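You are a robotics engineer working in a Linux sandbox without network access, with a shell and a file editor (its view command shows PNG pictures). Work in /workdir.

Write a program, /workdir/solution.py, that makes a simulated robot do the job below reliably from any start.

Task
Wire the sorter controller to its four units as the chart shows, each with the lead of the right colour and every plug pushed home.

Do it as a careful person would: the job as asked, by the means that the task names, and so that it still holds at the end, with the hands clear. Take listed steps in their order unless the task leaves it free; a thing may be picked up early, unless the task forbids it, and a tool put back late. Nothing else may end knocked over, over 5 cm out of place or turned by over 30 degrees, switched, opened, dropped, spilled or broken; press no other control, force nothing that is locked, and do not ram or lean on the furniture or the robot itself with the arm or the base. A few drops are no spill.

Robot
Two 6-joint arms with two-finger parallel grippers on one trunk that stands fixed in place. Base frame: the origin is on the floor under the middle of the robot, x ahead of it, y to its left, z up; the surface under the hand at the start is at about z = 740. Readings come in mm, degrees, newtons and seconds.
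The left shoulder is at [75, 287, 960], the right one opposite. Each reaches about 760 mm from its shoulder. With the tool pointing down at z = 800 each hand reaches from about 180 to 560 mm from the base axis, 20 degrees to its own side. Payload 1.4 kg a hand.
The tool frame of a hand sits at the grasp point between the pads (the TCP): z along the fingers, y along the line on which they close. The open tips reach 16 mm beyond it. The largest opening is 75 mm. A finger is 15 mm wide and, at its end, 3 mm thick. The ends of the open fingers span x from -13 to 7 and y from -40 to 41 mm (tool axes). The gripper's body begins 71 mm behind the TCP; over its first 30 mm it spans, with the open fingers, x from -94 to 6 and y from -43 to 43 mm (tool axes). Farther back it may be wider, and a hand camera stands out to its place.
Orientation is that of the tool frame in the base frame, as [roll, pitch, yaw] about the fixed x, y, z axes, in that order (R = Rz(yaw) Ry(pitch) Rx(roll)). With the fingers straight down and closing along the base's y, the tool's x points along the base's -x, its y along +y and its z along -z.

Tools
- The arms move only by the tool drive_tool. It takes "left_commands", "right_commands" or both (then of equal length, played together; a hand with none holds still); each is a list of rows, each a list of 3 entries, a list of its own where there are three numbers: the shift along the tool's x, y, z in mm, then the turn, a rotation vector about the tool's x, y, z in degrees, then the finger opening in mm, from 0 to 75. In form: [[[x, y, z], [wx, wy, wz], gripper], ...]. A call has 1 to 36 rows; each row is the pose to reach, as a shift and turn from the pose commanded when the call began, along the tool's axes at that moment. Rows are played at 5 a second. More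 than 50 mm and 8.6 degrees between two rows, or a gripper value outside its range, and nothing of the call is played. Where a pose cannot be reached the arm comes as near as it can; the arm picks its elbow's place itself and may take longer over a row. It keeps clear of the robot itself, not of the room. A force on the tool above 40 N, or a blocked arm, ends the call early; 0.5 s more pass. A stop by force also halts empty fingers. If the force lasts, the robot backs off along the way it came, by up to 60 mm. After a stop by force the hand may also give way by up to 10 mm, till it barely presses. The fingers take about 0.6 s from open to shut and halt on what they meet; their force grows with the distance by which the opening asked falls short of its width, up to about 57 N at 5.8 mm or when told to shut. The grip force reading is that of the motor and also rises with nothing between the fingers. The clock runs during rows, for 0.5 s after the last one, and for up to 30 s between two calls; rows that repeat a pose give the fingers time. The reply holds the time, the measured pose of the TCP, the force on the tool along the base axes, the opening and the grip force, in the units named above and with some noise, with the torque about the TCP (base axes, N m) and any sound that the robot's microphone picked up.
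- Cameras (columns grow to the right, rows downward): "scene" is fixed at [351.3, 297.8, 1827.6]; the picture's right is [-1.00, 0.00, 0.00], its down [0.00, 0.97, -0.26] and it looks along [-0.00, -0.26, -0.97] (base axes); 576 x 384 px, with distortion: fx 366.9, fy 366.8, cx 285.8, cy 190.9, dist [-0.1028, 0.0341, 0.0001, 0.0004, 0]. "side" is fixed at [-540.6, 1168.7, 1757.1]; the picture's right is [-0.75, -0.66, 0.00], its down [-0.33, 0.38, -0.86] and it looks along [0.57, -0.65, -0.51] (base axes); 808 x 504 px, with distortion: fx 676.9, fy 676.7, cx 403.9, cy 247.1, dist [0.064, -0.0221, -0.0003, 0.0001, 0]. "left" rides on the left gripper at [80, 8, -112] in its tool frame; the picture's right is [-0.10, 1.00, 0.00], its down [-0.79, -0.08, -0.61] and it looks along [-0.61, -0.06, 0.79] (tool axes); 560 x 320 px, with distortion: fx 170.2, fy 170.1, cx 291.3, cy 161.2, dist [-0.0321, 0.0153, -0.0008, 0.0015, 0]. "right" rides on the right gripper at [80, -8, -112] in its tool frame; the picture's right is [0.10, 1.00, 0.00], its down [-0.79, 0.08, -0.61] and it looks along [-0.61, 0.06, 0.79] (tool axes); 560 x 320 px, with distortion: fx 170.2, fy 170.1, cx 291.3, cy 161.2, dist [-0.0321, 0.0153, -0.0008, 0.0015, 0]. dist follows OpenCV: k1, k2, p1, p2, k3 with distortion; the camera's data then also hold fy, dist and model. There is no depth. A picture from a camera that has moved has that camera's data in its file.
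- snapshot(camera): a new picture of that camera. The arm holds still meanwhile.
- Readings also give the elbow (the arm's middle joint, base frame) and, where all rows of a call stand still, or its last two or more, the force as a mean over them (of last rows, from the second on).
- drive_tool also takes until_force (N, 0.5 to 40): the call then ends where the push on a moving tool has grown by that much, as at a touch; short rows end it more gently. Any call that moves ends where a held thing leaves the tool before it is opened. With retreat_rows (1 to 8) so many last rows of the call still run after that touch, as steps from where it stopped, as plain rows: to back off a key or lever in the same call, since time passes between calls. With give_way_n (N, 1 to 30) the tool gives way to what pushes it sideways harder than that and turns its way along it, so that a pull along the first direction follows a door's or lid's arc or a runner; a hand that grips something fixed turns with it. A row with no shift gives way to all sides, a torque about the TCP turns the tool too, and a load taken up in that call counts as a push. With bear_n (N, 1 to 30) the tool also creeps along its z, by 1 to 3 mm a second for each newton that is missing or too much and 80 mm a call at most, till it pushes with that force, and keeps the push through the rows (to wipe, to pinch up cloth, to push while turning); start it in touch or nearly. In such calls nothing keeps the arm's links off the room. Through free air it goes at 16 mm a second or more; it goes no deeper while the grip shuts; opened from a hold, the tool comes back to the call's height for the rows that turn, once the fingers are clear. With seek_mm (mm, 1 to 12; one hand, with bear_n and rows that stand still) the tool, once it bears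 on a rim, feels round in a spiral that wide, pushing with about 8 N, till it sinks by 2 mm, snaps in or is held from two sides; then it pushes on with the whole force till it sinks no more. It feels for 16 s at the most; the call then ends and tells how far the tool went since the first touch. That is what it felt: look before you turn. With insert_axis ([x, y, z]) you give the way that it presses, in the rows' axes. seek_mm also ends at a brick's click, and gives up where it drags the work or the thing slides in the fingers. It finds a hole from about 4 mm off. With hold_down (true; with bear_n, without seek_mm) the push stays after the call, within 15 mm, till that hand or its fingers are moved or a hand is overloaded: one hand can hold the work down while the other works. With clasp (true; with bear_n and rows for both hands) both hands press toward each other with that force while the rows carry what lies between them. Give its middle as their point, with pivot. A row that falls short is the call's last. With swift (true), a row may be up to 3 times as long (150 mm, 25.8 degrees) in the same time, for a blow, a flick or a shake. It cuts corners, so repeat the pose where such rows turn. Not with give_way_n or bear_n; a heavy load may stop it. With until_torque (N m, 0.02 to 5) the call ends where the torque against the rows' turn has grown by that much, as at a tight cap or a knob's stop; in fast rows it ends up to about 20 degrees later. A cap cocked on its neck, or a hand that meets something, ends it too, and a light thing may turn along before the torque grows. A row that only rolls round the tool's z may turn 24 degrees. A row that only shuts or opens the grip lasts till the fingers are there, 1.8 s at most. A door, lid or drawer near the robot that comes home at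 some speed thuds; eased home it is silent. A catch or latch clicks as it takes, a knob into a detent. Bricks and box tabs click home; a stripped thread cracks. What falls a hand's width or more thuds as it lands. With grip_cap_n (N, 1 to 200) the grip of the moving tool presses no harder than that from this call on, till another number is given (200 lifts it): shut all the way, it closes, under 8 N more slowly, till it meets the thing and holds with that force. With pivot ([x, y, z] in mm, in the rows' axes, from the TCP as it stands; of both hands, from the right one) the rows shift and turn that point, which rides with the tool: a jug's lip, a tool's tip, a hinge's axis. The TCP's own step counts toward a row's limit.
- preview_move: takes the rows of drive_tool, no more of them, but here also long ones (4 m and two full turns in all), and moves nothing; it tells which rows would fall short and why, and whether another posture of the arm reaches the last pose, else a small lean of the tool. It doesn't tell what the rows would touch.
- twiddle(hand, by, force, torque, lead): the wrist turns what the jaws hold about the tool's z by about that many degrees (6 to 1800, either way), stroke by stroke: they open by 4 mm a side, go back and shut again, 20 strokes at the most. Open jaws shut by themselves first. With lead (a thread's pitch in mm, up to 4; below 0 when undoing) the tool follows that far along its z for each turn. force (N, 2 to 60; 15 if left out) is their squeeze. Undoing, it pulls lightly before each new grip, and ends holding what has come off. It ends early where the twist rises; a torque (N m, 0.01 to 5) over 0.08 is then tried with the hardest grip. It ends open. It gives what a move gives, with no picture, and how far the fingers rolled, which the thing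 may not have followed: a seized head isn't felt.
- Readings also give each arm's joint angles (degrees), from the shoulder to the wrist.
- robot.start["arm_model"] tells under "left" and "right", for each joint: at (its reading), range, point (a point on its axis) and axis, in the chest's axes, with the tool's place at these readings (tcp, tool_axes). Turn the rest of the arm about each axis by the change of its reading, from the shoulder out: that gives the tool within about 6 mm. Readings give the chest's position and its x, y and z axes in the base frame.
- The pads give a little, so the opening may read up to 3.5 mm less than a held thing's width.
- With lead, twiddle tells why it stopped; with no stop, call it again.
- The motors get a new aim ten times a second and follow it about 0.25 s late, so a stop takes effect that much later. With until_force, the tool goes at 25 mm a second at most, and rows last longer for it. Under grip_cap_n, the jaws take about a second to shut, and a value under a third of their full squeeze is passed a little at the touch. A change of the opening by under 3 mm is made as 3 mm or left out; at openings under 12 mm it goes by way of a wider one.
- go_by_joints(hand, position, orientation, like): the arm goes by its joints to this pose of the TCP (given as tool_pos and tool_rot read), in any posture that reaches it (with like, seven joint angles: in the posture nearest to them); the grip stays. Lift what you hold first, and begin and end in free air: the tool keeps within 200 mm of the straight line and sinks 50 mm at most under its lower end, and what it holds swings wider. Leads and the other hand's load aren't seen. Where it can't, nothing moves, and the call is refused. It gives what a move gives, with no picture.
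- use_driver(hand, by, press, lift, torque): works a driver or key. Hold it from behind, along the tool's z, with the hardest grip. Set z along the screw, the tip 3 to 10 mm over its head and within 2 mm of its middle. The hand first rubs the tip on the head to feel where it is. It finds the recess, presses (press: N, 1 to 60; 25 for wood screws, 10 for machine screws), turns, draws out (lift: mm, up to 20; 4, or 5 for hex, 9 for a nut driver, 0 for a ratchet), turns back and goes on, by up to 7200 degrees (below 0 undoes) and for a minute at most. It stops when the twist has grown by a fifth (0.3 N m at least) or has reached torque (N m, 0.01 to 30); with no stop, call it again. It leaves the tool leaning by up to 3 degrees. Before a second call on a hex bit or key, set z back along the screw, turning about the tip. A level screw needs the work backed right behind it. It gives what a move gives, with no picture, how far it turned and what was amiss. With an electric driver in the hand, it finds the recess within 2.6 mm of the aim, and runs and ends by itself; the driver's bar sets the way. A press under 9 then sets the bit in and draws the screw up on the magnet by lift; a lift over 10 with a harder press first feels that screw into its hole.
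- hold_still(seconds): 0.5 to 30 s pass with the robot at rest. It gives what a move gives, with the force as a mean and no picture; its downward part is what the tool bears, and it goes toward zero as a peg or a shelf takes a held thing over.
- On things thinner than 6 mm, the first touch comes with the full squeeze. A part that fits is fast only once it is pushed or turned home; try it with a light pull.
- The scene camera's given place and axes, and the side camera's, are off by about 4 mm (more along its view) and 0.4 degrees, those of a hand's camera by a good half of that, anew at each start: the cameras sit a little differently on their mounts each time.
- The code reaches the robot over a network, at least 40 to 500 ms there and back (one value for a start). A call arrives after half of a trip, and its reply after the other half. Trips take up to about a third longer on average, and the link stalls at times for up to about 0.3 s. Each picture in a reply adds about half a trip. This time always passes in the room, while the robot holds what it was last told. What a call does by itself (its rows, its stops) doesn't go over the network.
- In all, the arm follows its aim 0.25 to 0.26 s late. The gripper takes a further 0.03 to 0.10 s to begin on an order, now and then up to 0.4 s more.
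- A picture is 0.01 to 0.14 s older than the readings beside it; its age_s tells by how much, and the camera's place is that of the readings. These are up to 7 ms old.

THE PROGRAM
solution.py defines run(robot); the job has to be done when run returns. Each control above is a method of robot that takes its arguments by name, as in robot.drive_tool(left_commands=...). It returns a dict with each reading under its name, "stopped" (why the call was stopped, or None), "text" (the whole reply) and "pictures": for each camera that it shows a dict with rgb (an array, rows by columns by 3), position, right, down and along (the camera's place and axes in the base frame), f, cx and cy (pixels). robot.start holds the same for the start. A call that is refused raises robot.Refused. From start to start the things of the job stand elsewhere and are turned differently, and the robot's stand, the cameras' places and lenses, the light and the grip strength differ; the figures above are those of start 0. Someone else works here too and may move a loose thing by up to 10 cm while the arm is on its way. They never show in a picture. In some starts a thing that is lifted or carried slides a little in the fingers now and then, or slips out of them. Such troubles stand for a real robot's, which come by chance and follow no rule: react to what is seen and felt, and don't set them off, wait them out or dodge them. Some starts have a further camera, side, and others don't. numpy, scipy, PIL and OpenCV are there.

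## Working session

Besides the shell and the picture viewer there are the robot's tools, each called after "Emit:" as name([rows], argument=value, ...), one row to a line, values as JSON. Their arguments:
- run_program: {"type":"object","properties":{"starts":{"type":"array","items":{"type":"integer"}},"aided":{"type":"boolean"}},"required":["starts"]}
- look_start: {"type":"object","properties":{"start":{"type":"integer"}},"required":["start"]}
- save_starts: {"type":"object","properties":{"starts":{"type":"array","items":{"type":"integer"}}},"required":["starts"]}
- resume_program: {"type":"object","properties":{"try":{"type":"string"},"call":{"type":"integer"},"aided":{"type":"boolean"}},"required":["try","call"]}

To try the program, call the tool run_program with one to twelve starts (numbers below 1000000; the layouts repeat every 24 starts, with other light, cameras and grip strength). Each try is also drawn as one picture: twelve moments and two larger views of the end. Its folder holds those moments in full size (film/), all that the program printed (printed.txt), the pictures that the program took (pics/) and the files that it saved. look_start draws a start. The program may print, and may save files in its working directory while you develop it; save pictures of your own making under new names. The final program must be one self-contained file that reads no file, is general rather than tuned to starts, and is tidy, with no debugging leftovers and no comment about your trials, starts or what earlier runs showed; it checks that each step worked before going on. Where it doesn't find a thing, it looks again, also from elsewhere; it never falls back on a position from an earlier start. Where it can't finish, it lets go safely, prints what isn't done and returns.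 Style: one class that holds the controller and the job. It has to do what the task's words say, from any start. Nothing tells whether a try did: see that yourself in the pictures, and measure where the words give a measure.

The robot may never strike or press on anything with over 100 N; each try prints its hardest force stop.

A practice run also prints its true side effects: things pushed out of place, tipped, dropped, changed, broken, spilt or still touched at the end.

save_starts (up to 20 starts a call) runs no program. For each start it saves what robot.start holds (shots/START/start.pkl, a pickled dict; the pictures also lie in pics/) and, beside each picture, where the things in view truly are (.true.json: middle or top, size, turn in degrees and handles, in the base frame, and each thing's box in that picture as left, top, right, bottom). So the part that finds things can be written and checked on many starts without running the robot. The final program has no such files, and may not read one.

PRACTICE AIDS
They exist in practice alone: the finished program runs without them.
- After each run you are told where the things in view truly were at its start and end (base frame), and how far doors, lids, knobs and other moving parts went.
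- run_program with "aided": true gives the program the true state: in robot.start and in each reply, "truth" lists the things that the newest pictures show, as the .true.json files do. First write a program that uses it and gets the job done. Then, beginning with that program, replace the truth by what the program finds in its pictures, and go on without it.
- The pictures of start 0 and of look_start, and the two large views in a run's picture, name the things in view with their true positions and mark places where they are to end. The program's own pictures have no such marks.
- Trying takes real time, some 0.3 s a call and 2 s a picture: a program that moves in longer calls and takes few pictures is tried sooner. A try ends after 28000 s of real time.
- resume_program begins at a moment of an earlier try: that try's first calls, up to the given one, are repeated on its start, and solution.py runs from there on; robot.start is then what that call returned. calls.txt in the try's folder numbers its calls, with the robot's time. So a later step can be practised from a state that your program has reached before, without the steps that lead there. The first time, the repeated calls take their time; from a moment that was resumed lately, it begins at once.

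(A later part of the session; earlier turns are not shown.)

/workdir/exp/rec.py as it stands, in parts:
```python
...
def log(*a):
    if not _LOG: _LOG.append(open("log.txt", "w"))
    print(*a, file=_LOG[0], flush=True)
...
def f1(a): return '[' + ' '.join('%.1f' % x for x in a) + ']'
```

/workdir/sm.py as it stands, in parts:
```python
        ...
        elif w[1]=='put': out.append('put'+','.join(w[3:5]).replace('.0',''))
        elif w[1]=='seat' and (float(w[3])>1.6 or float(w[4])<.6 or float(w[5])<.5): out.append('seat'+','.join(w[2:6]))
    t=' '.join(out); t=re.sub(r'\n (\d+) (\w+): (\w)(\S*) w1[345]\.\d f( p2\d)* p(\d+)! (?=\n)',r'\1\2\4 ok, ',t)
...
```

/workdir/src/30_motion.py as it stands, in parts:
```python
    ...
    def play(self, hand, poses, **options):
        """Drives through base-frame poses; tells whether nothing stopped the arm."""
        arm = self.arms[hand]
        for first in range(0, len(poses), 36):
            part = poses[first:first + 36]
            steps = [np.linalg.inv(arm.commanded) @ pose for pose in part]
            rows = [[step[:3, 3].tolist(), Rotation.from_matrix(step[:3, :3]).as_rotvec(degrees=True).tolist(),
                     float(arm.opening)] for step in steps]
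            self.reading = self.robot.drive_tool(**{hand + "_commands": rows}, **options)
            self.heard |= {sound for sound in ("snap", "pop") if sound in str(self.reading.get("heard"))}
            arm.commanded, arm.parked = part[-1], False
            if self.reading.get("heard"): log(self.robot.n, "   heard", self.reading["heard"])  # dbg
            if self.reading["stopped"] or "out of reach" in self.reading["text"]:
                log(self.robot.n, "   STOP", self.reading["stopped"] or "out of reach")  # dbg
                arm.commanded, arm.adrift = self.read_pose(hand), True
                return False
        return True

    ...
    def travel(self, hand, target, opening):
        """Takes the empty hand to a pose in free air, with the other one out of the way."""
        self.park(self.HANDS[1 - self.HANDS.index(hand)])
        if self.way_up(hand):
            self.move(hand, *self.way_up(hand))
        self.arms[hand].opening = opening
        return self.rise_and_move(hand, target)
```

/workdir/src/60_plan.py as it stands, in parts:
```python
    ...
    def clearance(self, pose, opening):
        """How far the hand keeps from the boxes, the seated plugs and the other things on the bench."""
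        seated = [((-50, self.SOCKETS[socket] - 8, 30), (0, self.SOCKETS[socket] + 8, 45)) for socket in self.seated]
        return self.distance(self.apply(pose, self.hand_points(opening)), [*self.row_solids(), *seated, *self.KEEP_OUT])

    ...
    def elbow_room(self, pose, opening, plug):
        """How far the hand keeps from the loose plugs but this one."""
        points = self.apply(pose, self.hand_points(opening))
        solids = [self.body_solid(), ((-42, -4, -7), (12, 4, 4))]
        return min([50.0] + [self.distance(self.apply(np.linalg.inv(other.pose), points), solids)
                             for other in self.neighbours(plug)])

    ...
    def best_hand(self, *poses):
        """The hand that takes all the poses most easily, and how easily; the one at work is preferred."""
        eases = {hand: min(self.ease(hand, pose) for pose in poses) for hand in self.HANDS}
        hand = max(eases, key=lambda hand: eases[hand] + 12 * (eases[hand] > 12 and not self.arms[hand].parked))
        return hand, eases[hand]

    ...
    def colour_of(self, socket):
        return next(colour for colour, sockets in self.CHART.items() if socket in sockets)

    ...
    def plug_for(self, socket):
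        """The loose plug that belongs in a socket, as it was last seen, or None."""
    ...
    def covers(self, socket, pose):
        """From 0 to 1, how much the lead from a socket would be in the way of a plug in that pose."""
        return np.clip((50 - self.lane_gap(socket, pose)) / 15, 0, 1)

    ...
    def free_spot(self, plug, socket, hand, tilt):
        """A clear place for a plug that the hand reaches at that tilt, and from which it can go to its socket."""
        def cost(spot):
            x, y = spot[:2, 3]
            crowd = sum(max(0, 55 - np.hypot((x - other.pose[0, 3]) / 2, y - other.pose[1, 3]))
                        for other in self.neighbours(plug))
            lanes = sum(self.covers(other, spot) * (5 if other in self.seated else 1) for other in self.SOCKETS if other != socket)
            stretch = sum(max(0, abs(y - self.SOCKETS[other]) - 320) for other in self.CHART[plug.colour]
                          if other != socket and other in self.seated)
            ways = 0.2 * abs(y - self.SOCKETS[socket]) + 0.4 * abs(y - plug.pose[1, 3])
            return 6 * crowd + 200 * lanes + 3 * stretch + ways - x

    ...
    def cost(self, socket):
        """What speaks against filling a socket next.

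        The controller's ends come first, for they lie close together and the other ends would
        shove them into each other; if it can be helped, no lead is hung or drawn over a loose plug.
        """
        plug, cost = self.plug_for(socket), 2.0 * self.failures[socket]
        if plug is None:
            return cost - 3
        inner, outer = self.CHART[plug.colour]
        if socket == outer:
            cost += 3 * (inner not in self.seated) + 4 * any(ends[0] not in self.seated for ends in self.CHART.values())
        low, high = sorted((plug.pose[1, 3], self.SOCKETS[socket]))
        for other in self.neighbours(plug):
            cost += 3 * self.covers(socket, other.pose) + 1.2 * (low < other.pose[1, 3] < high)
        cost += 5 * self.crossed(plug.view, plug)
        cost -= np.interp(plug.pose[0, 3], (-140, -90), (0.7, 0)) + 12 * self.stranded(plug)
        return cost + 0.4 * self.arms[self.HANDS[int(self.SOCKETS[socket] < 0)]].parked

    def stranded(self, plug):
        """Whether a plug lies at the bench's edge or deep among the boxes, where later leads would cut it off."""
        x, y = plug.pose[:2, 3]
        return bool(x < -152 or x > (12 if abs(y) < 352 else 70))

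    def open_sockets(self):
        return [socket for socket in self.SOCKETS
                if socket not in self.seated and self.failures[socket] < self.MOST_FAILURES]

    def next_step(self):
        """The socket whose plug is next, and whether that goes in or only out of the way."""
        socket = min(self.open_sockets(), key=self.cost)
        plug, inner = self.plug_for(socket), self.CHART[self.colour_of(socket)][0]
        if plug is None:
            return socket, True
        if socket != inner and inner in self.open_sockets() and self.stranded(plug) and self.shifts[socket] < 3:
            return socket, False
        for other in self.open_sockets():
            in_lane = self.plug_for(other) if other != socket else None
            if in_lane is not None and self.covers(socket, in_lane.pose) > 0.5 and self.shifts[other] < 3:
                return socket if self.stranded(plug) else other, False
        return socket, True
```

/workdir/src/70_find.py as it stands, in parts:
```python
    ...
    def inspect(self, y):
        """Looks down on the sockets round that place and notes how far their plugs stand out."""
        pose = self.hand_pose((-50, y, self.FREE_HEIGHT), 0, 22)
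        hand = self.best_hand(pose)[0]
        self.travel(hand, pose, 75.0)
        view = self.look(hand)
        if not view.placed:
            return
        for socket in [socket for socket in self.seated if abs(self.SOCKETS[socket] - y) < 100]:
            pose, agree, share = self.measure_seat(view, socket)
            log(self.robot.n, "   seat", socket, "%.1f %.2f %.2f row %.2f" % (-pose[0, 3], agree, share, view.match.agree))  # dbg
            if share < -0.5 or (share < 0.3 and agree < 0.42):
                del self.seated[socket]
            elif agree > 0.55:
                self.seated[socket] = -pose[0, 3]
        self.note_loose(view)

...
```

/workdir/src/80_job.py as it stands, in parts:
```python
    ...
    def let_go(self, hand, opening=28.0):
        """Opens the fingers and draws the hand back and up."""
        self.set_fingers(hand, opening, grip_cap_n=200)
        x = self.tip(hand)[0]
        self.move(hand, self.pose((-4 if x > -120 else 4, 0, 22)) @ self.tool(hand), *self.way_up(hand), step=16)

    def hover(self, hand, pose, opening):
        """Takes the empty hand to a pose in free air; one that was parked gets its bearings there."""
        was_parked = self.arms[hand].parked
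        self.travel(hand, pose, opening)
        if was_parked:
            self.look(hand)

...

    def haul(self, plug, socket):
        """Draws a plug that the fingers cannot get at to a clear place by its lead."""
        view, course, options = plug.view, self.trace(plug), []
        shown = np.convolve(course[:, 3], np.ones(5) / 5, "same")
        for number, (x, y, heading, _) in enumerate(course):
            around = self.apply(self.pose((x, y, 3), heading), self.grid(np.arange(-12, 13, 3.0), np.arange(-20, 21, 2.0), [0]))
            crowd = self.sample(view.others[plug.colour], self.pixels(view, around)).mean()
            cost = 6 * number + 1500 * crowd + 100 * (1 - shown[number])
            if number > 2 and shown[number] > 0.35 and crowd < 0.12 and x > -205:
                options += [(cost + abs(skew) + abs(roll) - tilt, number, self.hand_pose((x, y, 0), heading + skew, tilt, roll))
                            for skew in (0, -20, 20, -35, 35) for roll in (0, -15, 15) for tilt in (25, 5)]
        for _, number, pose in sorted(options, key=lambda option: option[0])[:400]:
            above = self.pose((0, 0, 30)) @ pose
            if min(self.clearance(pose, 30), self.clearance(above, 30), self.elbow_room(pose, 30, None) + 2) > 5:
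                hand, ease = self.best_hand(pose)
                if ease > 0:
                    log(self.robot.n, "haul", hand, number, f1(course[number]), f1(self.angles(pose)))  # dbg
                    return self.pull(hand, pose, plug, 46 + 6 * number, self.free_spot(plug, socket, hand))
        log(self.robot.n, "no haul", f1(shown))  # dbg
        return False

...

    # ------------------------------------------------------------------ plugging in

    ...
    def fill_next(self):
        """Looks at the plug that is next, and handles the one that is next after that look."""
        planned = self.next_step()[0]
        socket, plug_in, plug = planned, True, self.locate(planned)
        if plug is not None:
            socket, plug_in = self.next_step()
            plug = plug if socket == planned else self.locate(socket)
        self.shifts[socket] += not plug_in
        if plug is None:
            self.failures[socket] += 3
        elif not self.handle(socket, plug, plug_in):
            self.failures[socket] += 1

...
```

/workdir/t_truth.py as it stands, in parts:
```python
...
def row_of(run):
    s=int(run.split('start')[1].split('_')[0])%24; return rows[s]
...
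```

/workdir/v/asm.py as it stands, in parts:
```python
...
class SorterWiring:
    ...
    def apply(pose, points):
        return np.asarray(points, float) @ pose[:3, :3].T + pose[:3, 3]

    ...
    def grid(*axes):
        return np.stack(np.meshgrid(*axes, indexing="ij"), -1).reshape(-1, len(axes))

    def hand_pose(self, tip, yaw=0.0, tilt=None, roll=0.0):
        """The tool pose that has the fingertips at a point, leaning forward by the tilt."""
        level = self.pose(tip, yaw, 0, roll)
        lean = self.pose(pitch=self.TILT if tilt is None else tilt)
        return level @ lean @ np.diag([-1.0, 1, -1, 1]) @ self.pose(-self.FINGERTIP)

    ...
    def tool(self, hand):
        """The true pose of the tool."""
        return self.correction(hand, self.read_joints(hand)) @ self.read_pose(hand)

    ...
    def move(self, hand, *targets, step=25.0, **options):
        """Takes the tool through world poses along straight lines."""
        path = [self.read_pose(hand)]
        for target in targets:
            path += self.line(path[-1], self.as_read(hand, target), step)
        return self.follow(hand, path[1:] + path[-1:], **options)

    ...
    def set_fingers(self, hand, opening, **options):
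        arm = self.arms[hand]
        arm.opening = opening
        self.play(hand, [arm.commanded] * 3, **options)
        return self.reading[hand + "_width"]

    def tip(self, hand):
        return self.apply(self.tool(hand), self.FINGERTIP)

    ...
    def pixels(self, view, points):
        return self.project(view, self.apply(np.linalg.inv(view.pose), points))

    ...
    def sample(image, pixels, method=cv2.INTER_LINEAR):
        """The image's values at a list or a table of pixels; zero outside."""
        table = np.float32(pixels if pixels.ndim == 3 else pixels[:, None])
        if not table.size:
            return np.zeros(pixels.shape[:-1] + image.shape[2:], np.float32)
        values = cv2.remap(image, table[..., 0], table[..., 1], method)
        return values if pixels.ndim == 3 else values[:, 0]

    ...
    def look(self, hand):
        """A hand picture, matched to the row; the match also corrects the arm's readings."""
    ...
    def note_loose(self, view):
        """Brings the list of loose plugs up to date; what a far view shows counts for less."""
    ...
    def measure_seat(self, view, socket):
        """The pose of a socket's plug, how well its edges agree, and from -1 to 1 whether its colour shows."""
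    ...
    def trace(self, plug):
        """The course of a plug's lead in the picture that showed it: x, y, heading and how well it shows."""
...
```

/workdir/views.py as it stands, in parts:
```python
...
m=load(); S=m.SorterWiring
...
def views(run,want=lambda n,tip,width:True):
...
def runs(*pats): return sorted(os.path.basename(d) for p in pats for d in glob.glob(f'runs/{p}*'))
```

```bash
cd /workdir && python3 - <<'EOF'
def sub(f,a,b):
    s=open(f).read(); assert s.count(a)==1,(f,a,s.count(a)); open(f,'w').write(s.replace(a,b))
sub('src/60_plan.py','ways = 0.2 * abs(y - self.SOCKETS[socket]) + 0.4 * abs(y - plug.pose[1, 3])','ways = 0.15 * abs(y - self.SOCKETS[socket]) + 0.6 * abs(y - plug.pose[1, 3])')
s=open('src/60_plan.py').read()
a=s.index('    def next_step')
s=s[:a]+'''    def in_lane(self, socket):
        """The other sockets whose loose plugs lie where this one's lead would hang."""
        plugs = {other: self.plug_for(other) for other in self.open_sockets() if other != socket}
        return [other for other, plug in plugs.items()
                if plug is not None and self.covers(socket, plug.pose) > 0.5 and self.shifts[other] < 3]

    def next_step(self):
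        """The socket whose plug is next, and whether that goes in or only out of the way."""
        socket = min(self.open_sockets(), key=self.cost)
        plug = self.plug_for(socket)
        if plug is None:
            return socket, True
        if self.in_lane(socket) and not self.stranded(plug):
            socket = self.in_lane(socket)[0]
        inner = self.CHART[self.colour_of(socket)][0]
        early = socket != inner and inner in self.open_sockets() and self.shifts[socket] < 3
        return socket, not (early or self.in_lane(socket))
'''
open('src/60_plan.py','w').write(s)
s=open('src/80_job.py').read()
a=s.index('    def haul('); b=s.index('    # ------------------------------------------------------------------ plugging in')
s=s[:a]+'''    def plan_pinch(self, plug):
        """A way to pinch a plug's lead: the hand, its pose and opening and the length up to the plug; or None."""
        view, course, options = plug.view, self.trace(plug), []
        shown = np.convolve(course[:, 3], np.ones(5) / 5, "same")
        for number, (x, y, heading, _) in enumerate(course):
            around = self.apply(self.pose((x, y, 3), heading), self.grid(np.arange(-12, 13, 3.0), np.arange(-20, 21, 2.0), [0]))
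            crowd = self.sample(view.others[plug.colour], self.pixels(view, around)).mean()
            cost = 4 * number + 1500 * crowd + 100 * (1 - shown[number])
            if number > 2 and shown[number] > 0.35 and crowd < 0.1 and x > -205:
                options += [(cost + abs(skew) + 1.5 * abs(roll) + abs(tilt - 25), number, skew, tilt, roll)
                            for skew in (0, -20, 20, -35, 35) for roll in (0, -14, 14, -26, 26) for tilt in (25, 5, 40)]
        for _, number, skew, tilt, roll in sorted(options):
            x, y, heading, _ = course[number]
            pose, opening = self.hand_pose((x, y, 0), heading + skew, tilt, roll), 28 - abs(roll) / 3
            rooms = (self.clearance(self.pose((0, 0, up)) @ pose, opening) for up in (0, 30, 60))
            if all(room > 5 for room in rooms) and self.elbow_room(pose, opening, None) > 3:
                hand, ease = self.best_hand(pose)
                if ease > 0:
                    log(self.robot.n, "haul", hand, number, f1(course[number]), skew, tilt, roll)  # dbg
                    return SimpleNamespace(hand=hand, pose=pose, opening=opening, length=46 + 6 * number)
        log(self.robot.n, "no haul", f1(shown))  # dbg
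        return None

    def haul(self, plug, socket):
        """Draws a plug that the fingers cannot get at to a clear place by its lead."""
        pinch = self.plan_pinch(plug)
        if pinch is None:
            return False
        hand, spot = pinch.hand, self.free_spot(plug, socket, pinch.hand, 25)
        self.hover(hand, self.pose((0, 0, self.FREE_HEIGHT)) @ pinch.pose, pinch.opening)
        for up, step in ((25, 16), (-2, 6)):
            self.move(hand, self.pose((0, 0, up)) @ pinch.pose, step=step)
            self.look(hand)
        if self.tip(hand)[2] > 0.5:
            self.move(hand, self.pose((0, 0, -4)) @ pinch.pose, step=6)
        width = self.set_fingers(hand, 0.0, grip_cap_n=20)
        log(self.robot.n, "   pinch", width, f1(self.tip(hand)))  # dbg
        pinched = 0.8 < width < 4.8 and self.pinched_colour(hand) == plug.colour
        if pinched:
            back = min(pinch.length, spot[0, 3] + 175)
            aside = np.sqrt(pinch.length ** 2 - back ** 2) * np.sign(self.tip(hand)[1] - plug.pose[1, 3])
            end = self.hand_pose((spot[0, 3] - back, spot[1, 3] + aside, 10), 0, 12)
            self.move(hand, self.pose((-15, 0, 10)) @ pinch.pose, end, step=12)
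            plug.pose = spot
        self.let_go(hand, pinch.opening)
        return pinched

    def pinched_colour(self, hand):
        """The colour of the lead that runs out of the shut fingers."""
        view = self.look(hand)
        points = self.apply(self.tool(hand), self.FINGERTIP + self.grid((4, 7, 10), np.arange(-3, 3.1, 1.0), [-1]))
        shares = {colour: self.sample(view.colours[colour], self.pixels(view, points)).mean() for colour in self.CHART}
        log(self.robot.n, "   pinched", {c: round(float(v), 2) for c, v in shares.items()})  # dbg
        return max(shares, key=shares.get)

'''+s[b:]
open('src/80_job.py','w').write(s)
EOF
python3 t_plan.py | cut -c1-150; grep -n -A3 "pinch" runs/016*/log.txt | cut -c1-200 | grep -v "^--" | head -60
```

```text
0 HAULC(-45,-125) Br *Dr(-45,125) Ar Cr Dr COUr BELr GATl SENl 1s
1 Bl HAULCOU(-45,-345) Al Cl Dl GATl SENl COUr BELr 1s
2 *BELr[38,0,34,0](-45,-415) Br Cr Dr Ar COUr BELr GATl SENl 1s
3 *Al[3,0,34,0](-65,-125) Bl Cl Dl Al COUr[31,0,34,0] BELr[38,0,34,0] GATl SENl[38,0,34,0] 2s
4 *BELr[12,0,34,0](-45,-425) *Dr(-45,125) Br Ar Cr Dr GATl[31,0,34,0] SENl COUr BELr 2s
5 HAULC(-45,-130) Cr Bl Dl Al GATl BELr COUr SENl 1s
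6 Cl Dl Bl Al GATl SENl COUr BELr 1s
7 Bl *Dl(-45,125) Al Cr Dr COUr BELr[31,0,34,0] GATl SENl 1s
8 *GATl(-45,355) *Cl(-45,-125) Bl[38,0,34,0] Dl Al Cl GATl SENl COUr BELr 1s
9 *Bl[12,0,34,0](-85,30) *Cl[12,0,34,0](-65,-125) *Al(-45,135) Bl Cr Dr Al COUr[38,0,34,0] BELr GATl SENl 3s
10 Dr *Al(-45,95) Bl Al Cr BELr COUr GATl SENl 1s
11 *SENl(-45,405) Bl[38,1,30,0] *Al(-45,-125) Cl[31,0,34,0] Dl Al GATl[38,0,34,0] SENl COUr BELr 2s
12 *Al(-45,95) Cr Dr Bl Al GATl SENl COUr BELr 1s
13 *GATl[38,1,34,-12](-45,345) Bl Dl Al Cr[38,0,34,0] COUr BELr GATl SENl 1s
14 *GATl[38,1,34,12](-45,355) Bl Al Cr Dl GATl SENl COUr[38,1,30,0] BELr 1s
15 *Bl[3,0,34,0](-45,135) *BELr[38,1,30,12](-45,-370) Cr Dr Al Bl COUr[38,0,34,0] BELr GATl SENl[38,0,34,0] 2s
16 Dr Bl Al Cl GATl SENl BELr COUr 1s
17 *Dl[12,0,34,0](-45,-75) Al Bl Dl Cl SENl GATl BELr COUr 1s
18 *BELr(-45,-415) Dr Ar Cr Br COUr BELr GATl SENl 1s
19 *BELr[38,0,34,0](-45,-405) *Al(-45,235) Bl Cr Dr Al GATl[38,1,30,0] SENl COUr BELr 1s
20 Al Cl Dr[38,1,26,0] Bl GATl SENl COUr BELr 1s
21 Br Cr Dr Ar COUr BELr GATl SENl 1s
22 Bl *GATl[38,1,34,-12](-45,350) *Dl(-45,125) Al Cr Dr COUr BELr GATl SENl 1s
23 Bl *Dl[38,1,26,0](-45,125) Al Cr Dl GATl SENl COUr BELr 1s
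runs/016_start3/log.txt:90:139    pinch 3.6 [-156.3 72.8 2.8]
runs/016_start3/log.txt-91-145 view right [-123.7 18.9 110.2] 0.87 w*1.8(-68,-126,-81,0) y*2.0(-34,17,38,0) b*2.1(-58,-35,-15,0) r*2.0(-30,167,69,0)
runs/016_start3/log.txt-92-145 == connect B 302.6
runs/016_start3/log.txt-93-145 pick {'hand': 'right', 'tilt': 38, 'slant': 1, 'opening': 30, 'aside': 0, 'roll': 0} 0.00
runs/016_start5/log.txt:55:75    pinch 3.1 [-39.2 -104.3 0.5]
runs/016_start5/log.txt-56-81 view left [-174.1 379.3 114.8] 0.87 w1.6(-127,0,4,0) y2.1(-26,38,-3,0) y1.5(62,409,-10,0) b*1.5(-70,-3,19,9) r*1.9(-108,378,16,0) r2.0(-9,97,11,1)
runs/016_start5/log.txt-57-81 == connect GATES 165.5
runs/016_start5/log.txt-58-81 pick {'hand': 'left', 'tilt': 38, 'slant': 1, 'opening': 34, 'aside': 0, 'roll': 0} 0.00
runs/016_start5/log.txt:94:139    pinch 3.5 [-79.4 7.1 2.0]
runs/016_start5/log.txt-95-144 view left [-175.6 -3.1 113.2] 0.83 w*1.9(-162,-17,-45,0) y*2.1(-12,4,18,1) b*2.0(-67,-24,-6,0) r*1.9(-57,30,49,0)
runs/016_start5/log.txt-96-144 == connect A 285.7
runs/016_start5/log.txt-97-144 pick {'hand': 'left', 'tilt': 38, 'slant': 1, 'opening': 34, 'aside': 0, 'roll': 0} 0.00
runs/016_start7/log.txt:121:186    pinch 3.2 [-117.8 -19.0 3.6]
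runs/016_start7/log.txt-122-191 view left [-127.2 -18.2 113.7] 0.78 y*2.1(-42,-80,12,0) b*1.9(-52,-120,-55,0) r*2.0(-64,-10,58,0)
runs/016_start7/log.txt-123-191 == connect B 359.0
runs/016_start7/log.txt-124-191 haul right 3 [-104.7 -91.2 0.7 1.0] [-179.3 -25.0 180.0]
runs/016_start7/log.txt:125:199    pinch 3.6 [-100.8 -92.2 0.2]
runs/016_start7/log.txt-126-201    heard pop
runs/016_start7/log.txt-127-202    STOP out of reach
runs/016_start7/log.txt-128-203    STOP out of reach
runs/016_start7/log.txt:258:431    pinch 3.2 [-110.9 -42.7 3.8]
runs/016_start7/log.txt-259-437 view right [-132.5 -121.5 110.0] 0.83 y*2.1(-67,-16,25,0) r*2.0(-72,-38,20,-1)
runs/016_start7/log.txt-260-439 view right [-158.7 -37.8 110.0] 0.85 y*2.0(-67,-17,26,0) r*1.9(-72,-37,23,0)
runs/016_start7/log.txt-261-439 == connect D 837.3
runs/016_start7/log.txt:301:528    pinch 3.2 [-150.7 7.9 3.9]
runs/016_start7/log.txt-302-534 view left [-156.2 -17.9 111.9] 0.84 y*2.1(-79,-8,31,0) b*1.8(-11,-11,9,0) r*2.0(-87,-33,17,0)
runs/016_start7/log.txt-303-534 == connect B 1020.9
runs/016_start7/log.txt-304-534 no haul [0.6 0.8 1.0 0.8 0.6 0.6 0.6 0.6 0.8 1.0 1.0 1.0 1.0 1.0 1.0 1.0 1.0 1.0 1.0 1.0 1.0 1.0 1.0 1.0 0.8 0.6]
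runs/016_start9/log.txt:142:207    pinch 2.6 [-94.0 -6.5 -1.7]
runs/016_start9/log.txt-143-212 view left [-178.6 85.5 109.7] 0.87 w*1.7(-83,-121,-71,0) y*2.1(-155,167,67,0) b2.2(-18,-48,-25,0) r*2.1(-89,74,46,0)
runs/016_start9/log.txt-144-214 view left [-173.2 166.2 111.2] 0.89 w1.7(-83,-121,-71,0) y*2.2(-156,168,70,0) b2.2(-18,-48,-25,0) r*2.1(-89,74,47,0)
runs/016_start9/log.txt-145-214 == shift B 396.5
runs/016_start9/log.txt:240:410    pinch 3.1 [-21.0 26.8 1.2]
runs/016_start9/log.txt-241-415 view right [-129.6 23.3 109.7] 0.79 w*1.9(-76,-112,-72,-1) y*2.1(-56,53,37,0)
runs/016_start9/log.txt-242-415 == connect B 828.0
runs/016_start9/log.txt-243-415 pick {'hand': 'right', 'tilt': 38, 'slant': 1, 'opening': 34, 'aside': 0, 'roll': 0} 0.00
```

```bash
cd /workdir && python3 - <<'EOF'
def sub(f,a,b):
    s=open(f).read(); assert s.count(a)==1,(f,a,s.count(a)); open(f,'w').write(s.replace(a,b))
s=open('src/80_job.py').read()
a=s.index('    def pinched_colour('); b=s.index('    # ------------------------------------------------------------------ plugging in')
s=s[:a]+'''    def holds_lead(self, hand, colour):
        """Whether the shut fingers hold a single lead, and no lead of another colour runs out of them."""
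        view, tool = self.look(hand), self.tool(hand)
        ahead = self.pose((*self.tip(hand)[:2], 2.5), np.degrees(np.arctan2(-tool[0, 1], tool[1, 1])))
        pixels = self.pixels(view, self.apply(ahead, self.grid((5, 8, 11), np.arange(-3, 3.1, 1.0), [0])))
        shares = {other: self.sample(view.colours[other], pixels).mean() for other in self.CHART}
        log(self.robot.n, "   pinched", {c: round(float(v), 2) for c, v in shares.items()})  # dbg
        return 0.8 < self.reading[hand + "_width"] < 4.8 and max(shares.values()) <= max(shares[colour], 0.15)

'''+s[b:]
open('src/80_job.py','w').write(s)
sub('src/80_job.py','''        width = self.set_fingers(hand, 0.0, grip_cap_n=20)
        log(self.robot.n, "   pinch", width, f1(self.tip(hand)))  # dbg
        pinched = 0.8 < width < 4.8 and self.pinched_colour(hand) == plug.colour
''','''        self.set_fingers(hand, 0.0, grip_cap_n=20)
        log(self.robot.n, "   pinch", self.reading[hand + "_width"], f1(self.tip(hand)))  # dbg
        pinched = self.holds_lead(hand, plug.colour)
''')
sub('src/30_motion.py','''        arm = self.arms[hand]
        arm.opening = opening
        self.play(hand, [arm.commanded] * 3, **options)
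        return self.reading[hand + "_width"]
''','''        self.arms[hand].opening = opening
        self.play(hand, [self.arms[hand].commanded] * 3, **options)
''')
EOF
cat > t_haul.py <<'EOF'
from views import *
import sys,time
m.verbose=True
for run,ns in (('016_start5',(13,15)),('013_start0',range(5,22))):
  for J,v in views(run,lambda n,t,w:n in ns and t[2]>100):
    J.row=S.pose((row_of(run)[0],row_of(run)[1],740))
    J.note_loose(v)
    for p in J.loose['blue']:
        if p.view is v and p.pose[0,3]>12 and abs(p.pose[1,3])<300:
            t0=time.time(); print(run,v.n,p.pose[:2,3]); J.plan_pinch(p); print('%.1fs'%(time.time()-t0)); print(J.trace(p)[:,:3].round().astype(int).tolist())
EOF
python3 t_haul.py
cat > t_seat.py <<'EOF'
from views import *
import sys
out=[]
for run in runs('016_'):
  row=row_of(run)
  for J,v in views(run,lambda n,t,w:t[2]>100 and t[0]>-60 and w>70):
    y=J.apply(v.tool,S.FINGERTIP)[1]
    for s in S.SOCKETS:
      if abs(S.SOCKETS[s]-y)<100 and v.placed:
        c=J.colour_of(s); there=any(cc==c and abs(P[1,3]-S.SOCKETS[s])<4 and P[2,3]>30 for cc,P in v.truth)
        P,a,sh=J.measure_seat(v,s); out.append((c,s,there,a,sh))
for c in S.CHART:
  for s in S.CHART[c]:
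    for there in(True,False):
      A=np.array([(o[3],o[4]) for o in out if o[1]==s and o[2]==there])
      if len(A): print(c,s,there,len(A),'agree',A[:,0].min().round(2),A[:,0].max().round(2),'sign',A[:,1].min().round(2),A[:,1].max().round(2),'judged absent',np.sum((A[:,1]<-.5)|((A[:,1]<.3)&(A[:,0]<.42))))
EOF
python3 t_seat.py
```

```text
016_start5 13 [  74.44 -131.33]
0 haul right 16 [-16.0 -201.5 84.1 1.0] 0 25 -26
0.9s
[[29, -126, 11], [23, -127, 15], [18, -129, 20], [12, -132, 27], [7, -135, 34], [3, -139, 43], [-1, -144, 52], [-4, -149, 59], [-6, -155, 66], [-8, -160, 71], [-10, -166, 76], [-11, -172, 79], [-11, -178, 80], [-13, -184, 79], [-14, -190, 78], [-15, -196, 79], [-16, -202, 84], [-16, -208, 89], [-15, -214, 94], [-15, -219, 95], [-14, -225, 92], [-15, -231, 87], [-16, -237, 84], [-16, -243, 83], [-17, -249, 82], [-18, -255, 80]]
016_start5 15 [  74.83 -130.43]
0 haul right 22 [-15.0 -236.7 86.3 1.0] 0 25 -26
2.0s
[[30, -125, 17], [24, -127, 19], [18, -129, 22], [13, -132, 27], [8, -135, 32], [3, -139, 39], [-1, -143, 48], [-4, -148, 57], [-6, -154, 66], [-8, -160, 73], [-9, -165, 78], [-10, -171, 81], [-11, -177, 82], [-12, -183, 81], [-13, -189, 78], [-14, -195, 77], [-16, -201, 80], [-16, -207, 87], [-15, -213, 92], [-15, -219, 93], [-15, -225, 92], [-14, -231, 89], [-15, -237, 86], [-16, -243, 81], [-17, -249, 78], [-19, -254, 76]]
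013_start0 11 [  53.23 -126.47]
0 haul right 5 [-18.6 -125.9 31.8 0.6] 0 40 -14
0.1s
[[9, -115, 10], [3, -116, 12], [-3, -118, 17], [-8, -120, 22], [-14, -123, 27], [-19, -126, 32], [-23, -130, 41], [-27, -134, 50], [-30, -140, 59], [-32, -145, 64], [-35, -151, 67], [-37, -156, 68], [-39, -162, 71], [-41, -168, 74], [-42, -173, 75], [-44, -179, 76], [-45, -185, 75], [-47, -191, 78], [-48, -197, 81], [-48, -203, 86], [-48, -209, 85], [-49, -215, 80], [-51, -220, 75], [-53, -226, 72], [-55, -232, 73], [-57, -237, 73]]
white A True 20 agree 0.51 0.92 sign 1.0 1.0 judged absent 0
white A False 7 agree 0.12 0.22 sign -1.0 -1.0 judged absent 7
white BELT True 23 agree 0.64 0.92 sign 0.53 1.0 judged absent 0
white BELT False 5 agree 0.06 0.33 sign -1.0 -1.0 judged absent 5
yellow B True 18 agree 0.77 0.94 sign 1.0 1.0 judged absent 0
yellow B False 23 agree 0.18 0.37 sign -1.0 -0.65 judged absent 23
yellow SENSOR True 18 agree 0.53 0.94 sign 1.0 1.0 judged absent 0
yellow SENSOR False 6 agree 0.28 0.41 sign -1.0 -1.0 judged absent 6
blue C True 36 agree 0.61 0.97 sign 1.0 1.0 judged absent 0
blue C False 8 agree 0.16 0.31 sign -1.0 -0.56 judged absent 8
blue COUNTER True 18 agree 0.78 0.92 sign 0.0 0.0 judged absent 0
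blue COUNTER False 5 agree 0.22 0.29 sign 0.0 0.0 judged absent 5
red D True 20 agree 0.69 0.95 sign 1.0 1.0 judged absent 0
red D False 28 agree 0.08 0.29 sign -1.0 -1.0 judged absent 28
red GATES True 21 agree 0.63 0.95 sign 1.0 1.0 judged absent 0
```

```bash
cd /workdir && python3 - <<'EOF'
def sub(f,a,b):
    s=open(f).read(); assert s.count(a)==1,(f,a,s.count(a)); open(f,'w').write(s.replace(a,b))
sub('src/60_plan.py','''        if self.in_lane(socket) and not self.stranded(plug):
            socket = self.in_lane(socket)[0]
        inner = self.CHART[self.colour_of(socket)][0]
        early = socket != inner and inner in self.open_sockets() and self.shifts[socket] < 3
''','''        urgent = self.stranded(plug)
        if self.in_lane(socket) and not urgent:
            socket, urgent = self.in_lane(socket)[0], True
        inner = self.CHART[self.colour_of(socket)][0]
        early = urgent and socket != inner and inner in self.open_sockets() and self.shifts[socket] < 3
''')
sub('src/60_plan.py','+ 12 * self.stranded(plug)','+ 12 * self.stranded(plug) * (self.failures[socket] < 2)')
sub('src/70_find.py','''        for socket in [socket for socket in self.seated if abs(self.SOCKETS[socket] - y) < 100]:
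''','''        for socket in [socket for socket, place in self.SOCKETS.items() if abs(place - y) < 100]:
''')
sub('src/70_find.py','''            log(self.robot.n, "   seat", socket,''','''            if socket in self.seated or agree > 0.45: log(self.robot.n, "   seat", socket,''')
sub('src/70_find.py','''                del self.seated[socket]
            elif agree > 0.55:
''','''                self.seated.pop(socket, None)
            elif agree > (0.55 if socket in self.seated else 0.68):
''')
sub('src/80_job.py','''            self.failures[socket] += 3
''','''            self.failures[socket] += 3
            self.inspect(self.SOCKETS[socket])
''')
EOF
sed -i 's/float(w\[5\])<.5)/float(w[5])<-.1)/' sm.py
python3 t_plan.py | cut -c1-150 | head -5; python3 mk.py job; cat exp/job.py
```

```text
0 HAULC(-45,-125) Br *Dr(-45,125) Ar Cr Dr COUr BELr GATl SENl 1s
1 Bl HAULCOU(-45,-345) Al Cl Dl GATl SENl COUr BELr 1s
2 *BELr[38,0,34,0](-45,-415) Br Cr Dr Ar COUr BELr GATl SENl 1s
3 *Al[3,0,34,0](-65,-125) Bl Cl Dl Al COUr[31,0,34,0] BELr[38,0,34,0] GATl SENl[38,0,34,0] 2s
4 *BELr[12,0,34,0](-45,-425) *Dr(-45,125) Br Ar Cr Dr GATl[31,0,34,0] SENl COUr BELr 2s
1498 lines
def run(robot):
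    J = SorterWiring(Recorder(robot))
    try:
        J.wire()
    except Exception:
        log(_tb.format_exc()); raise
```

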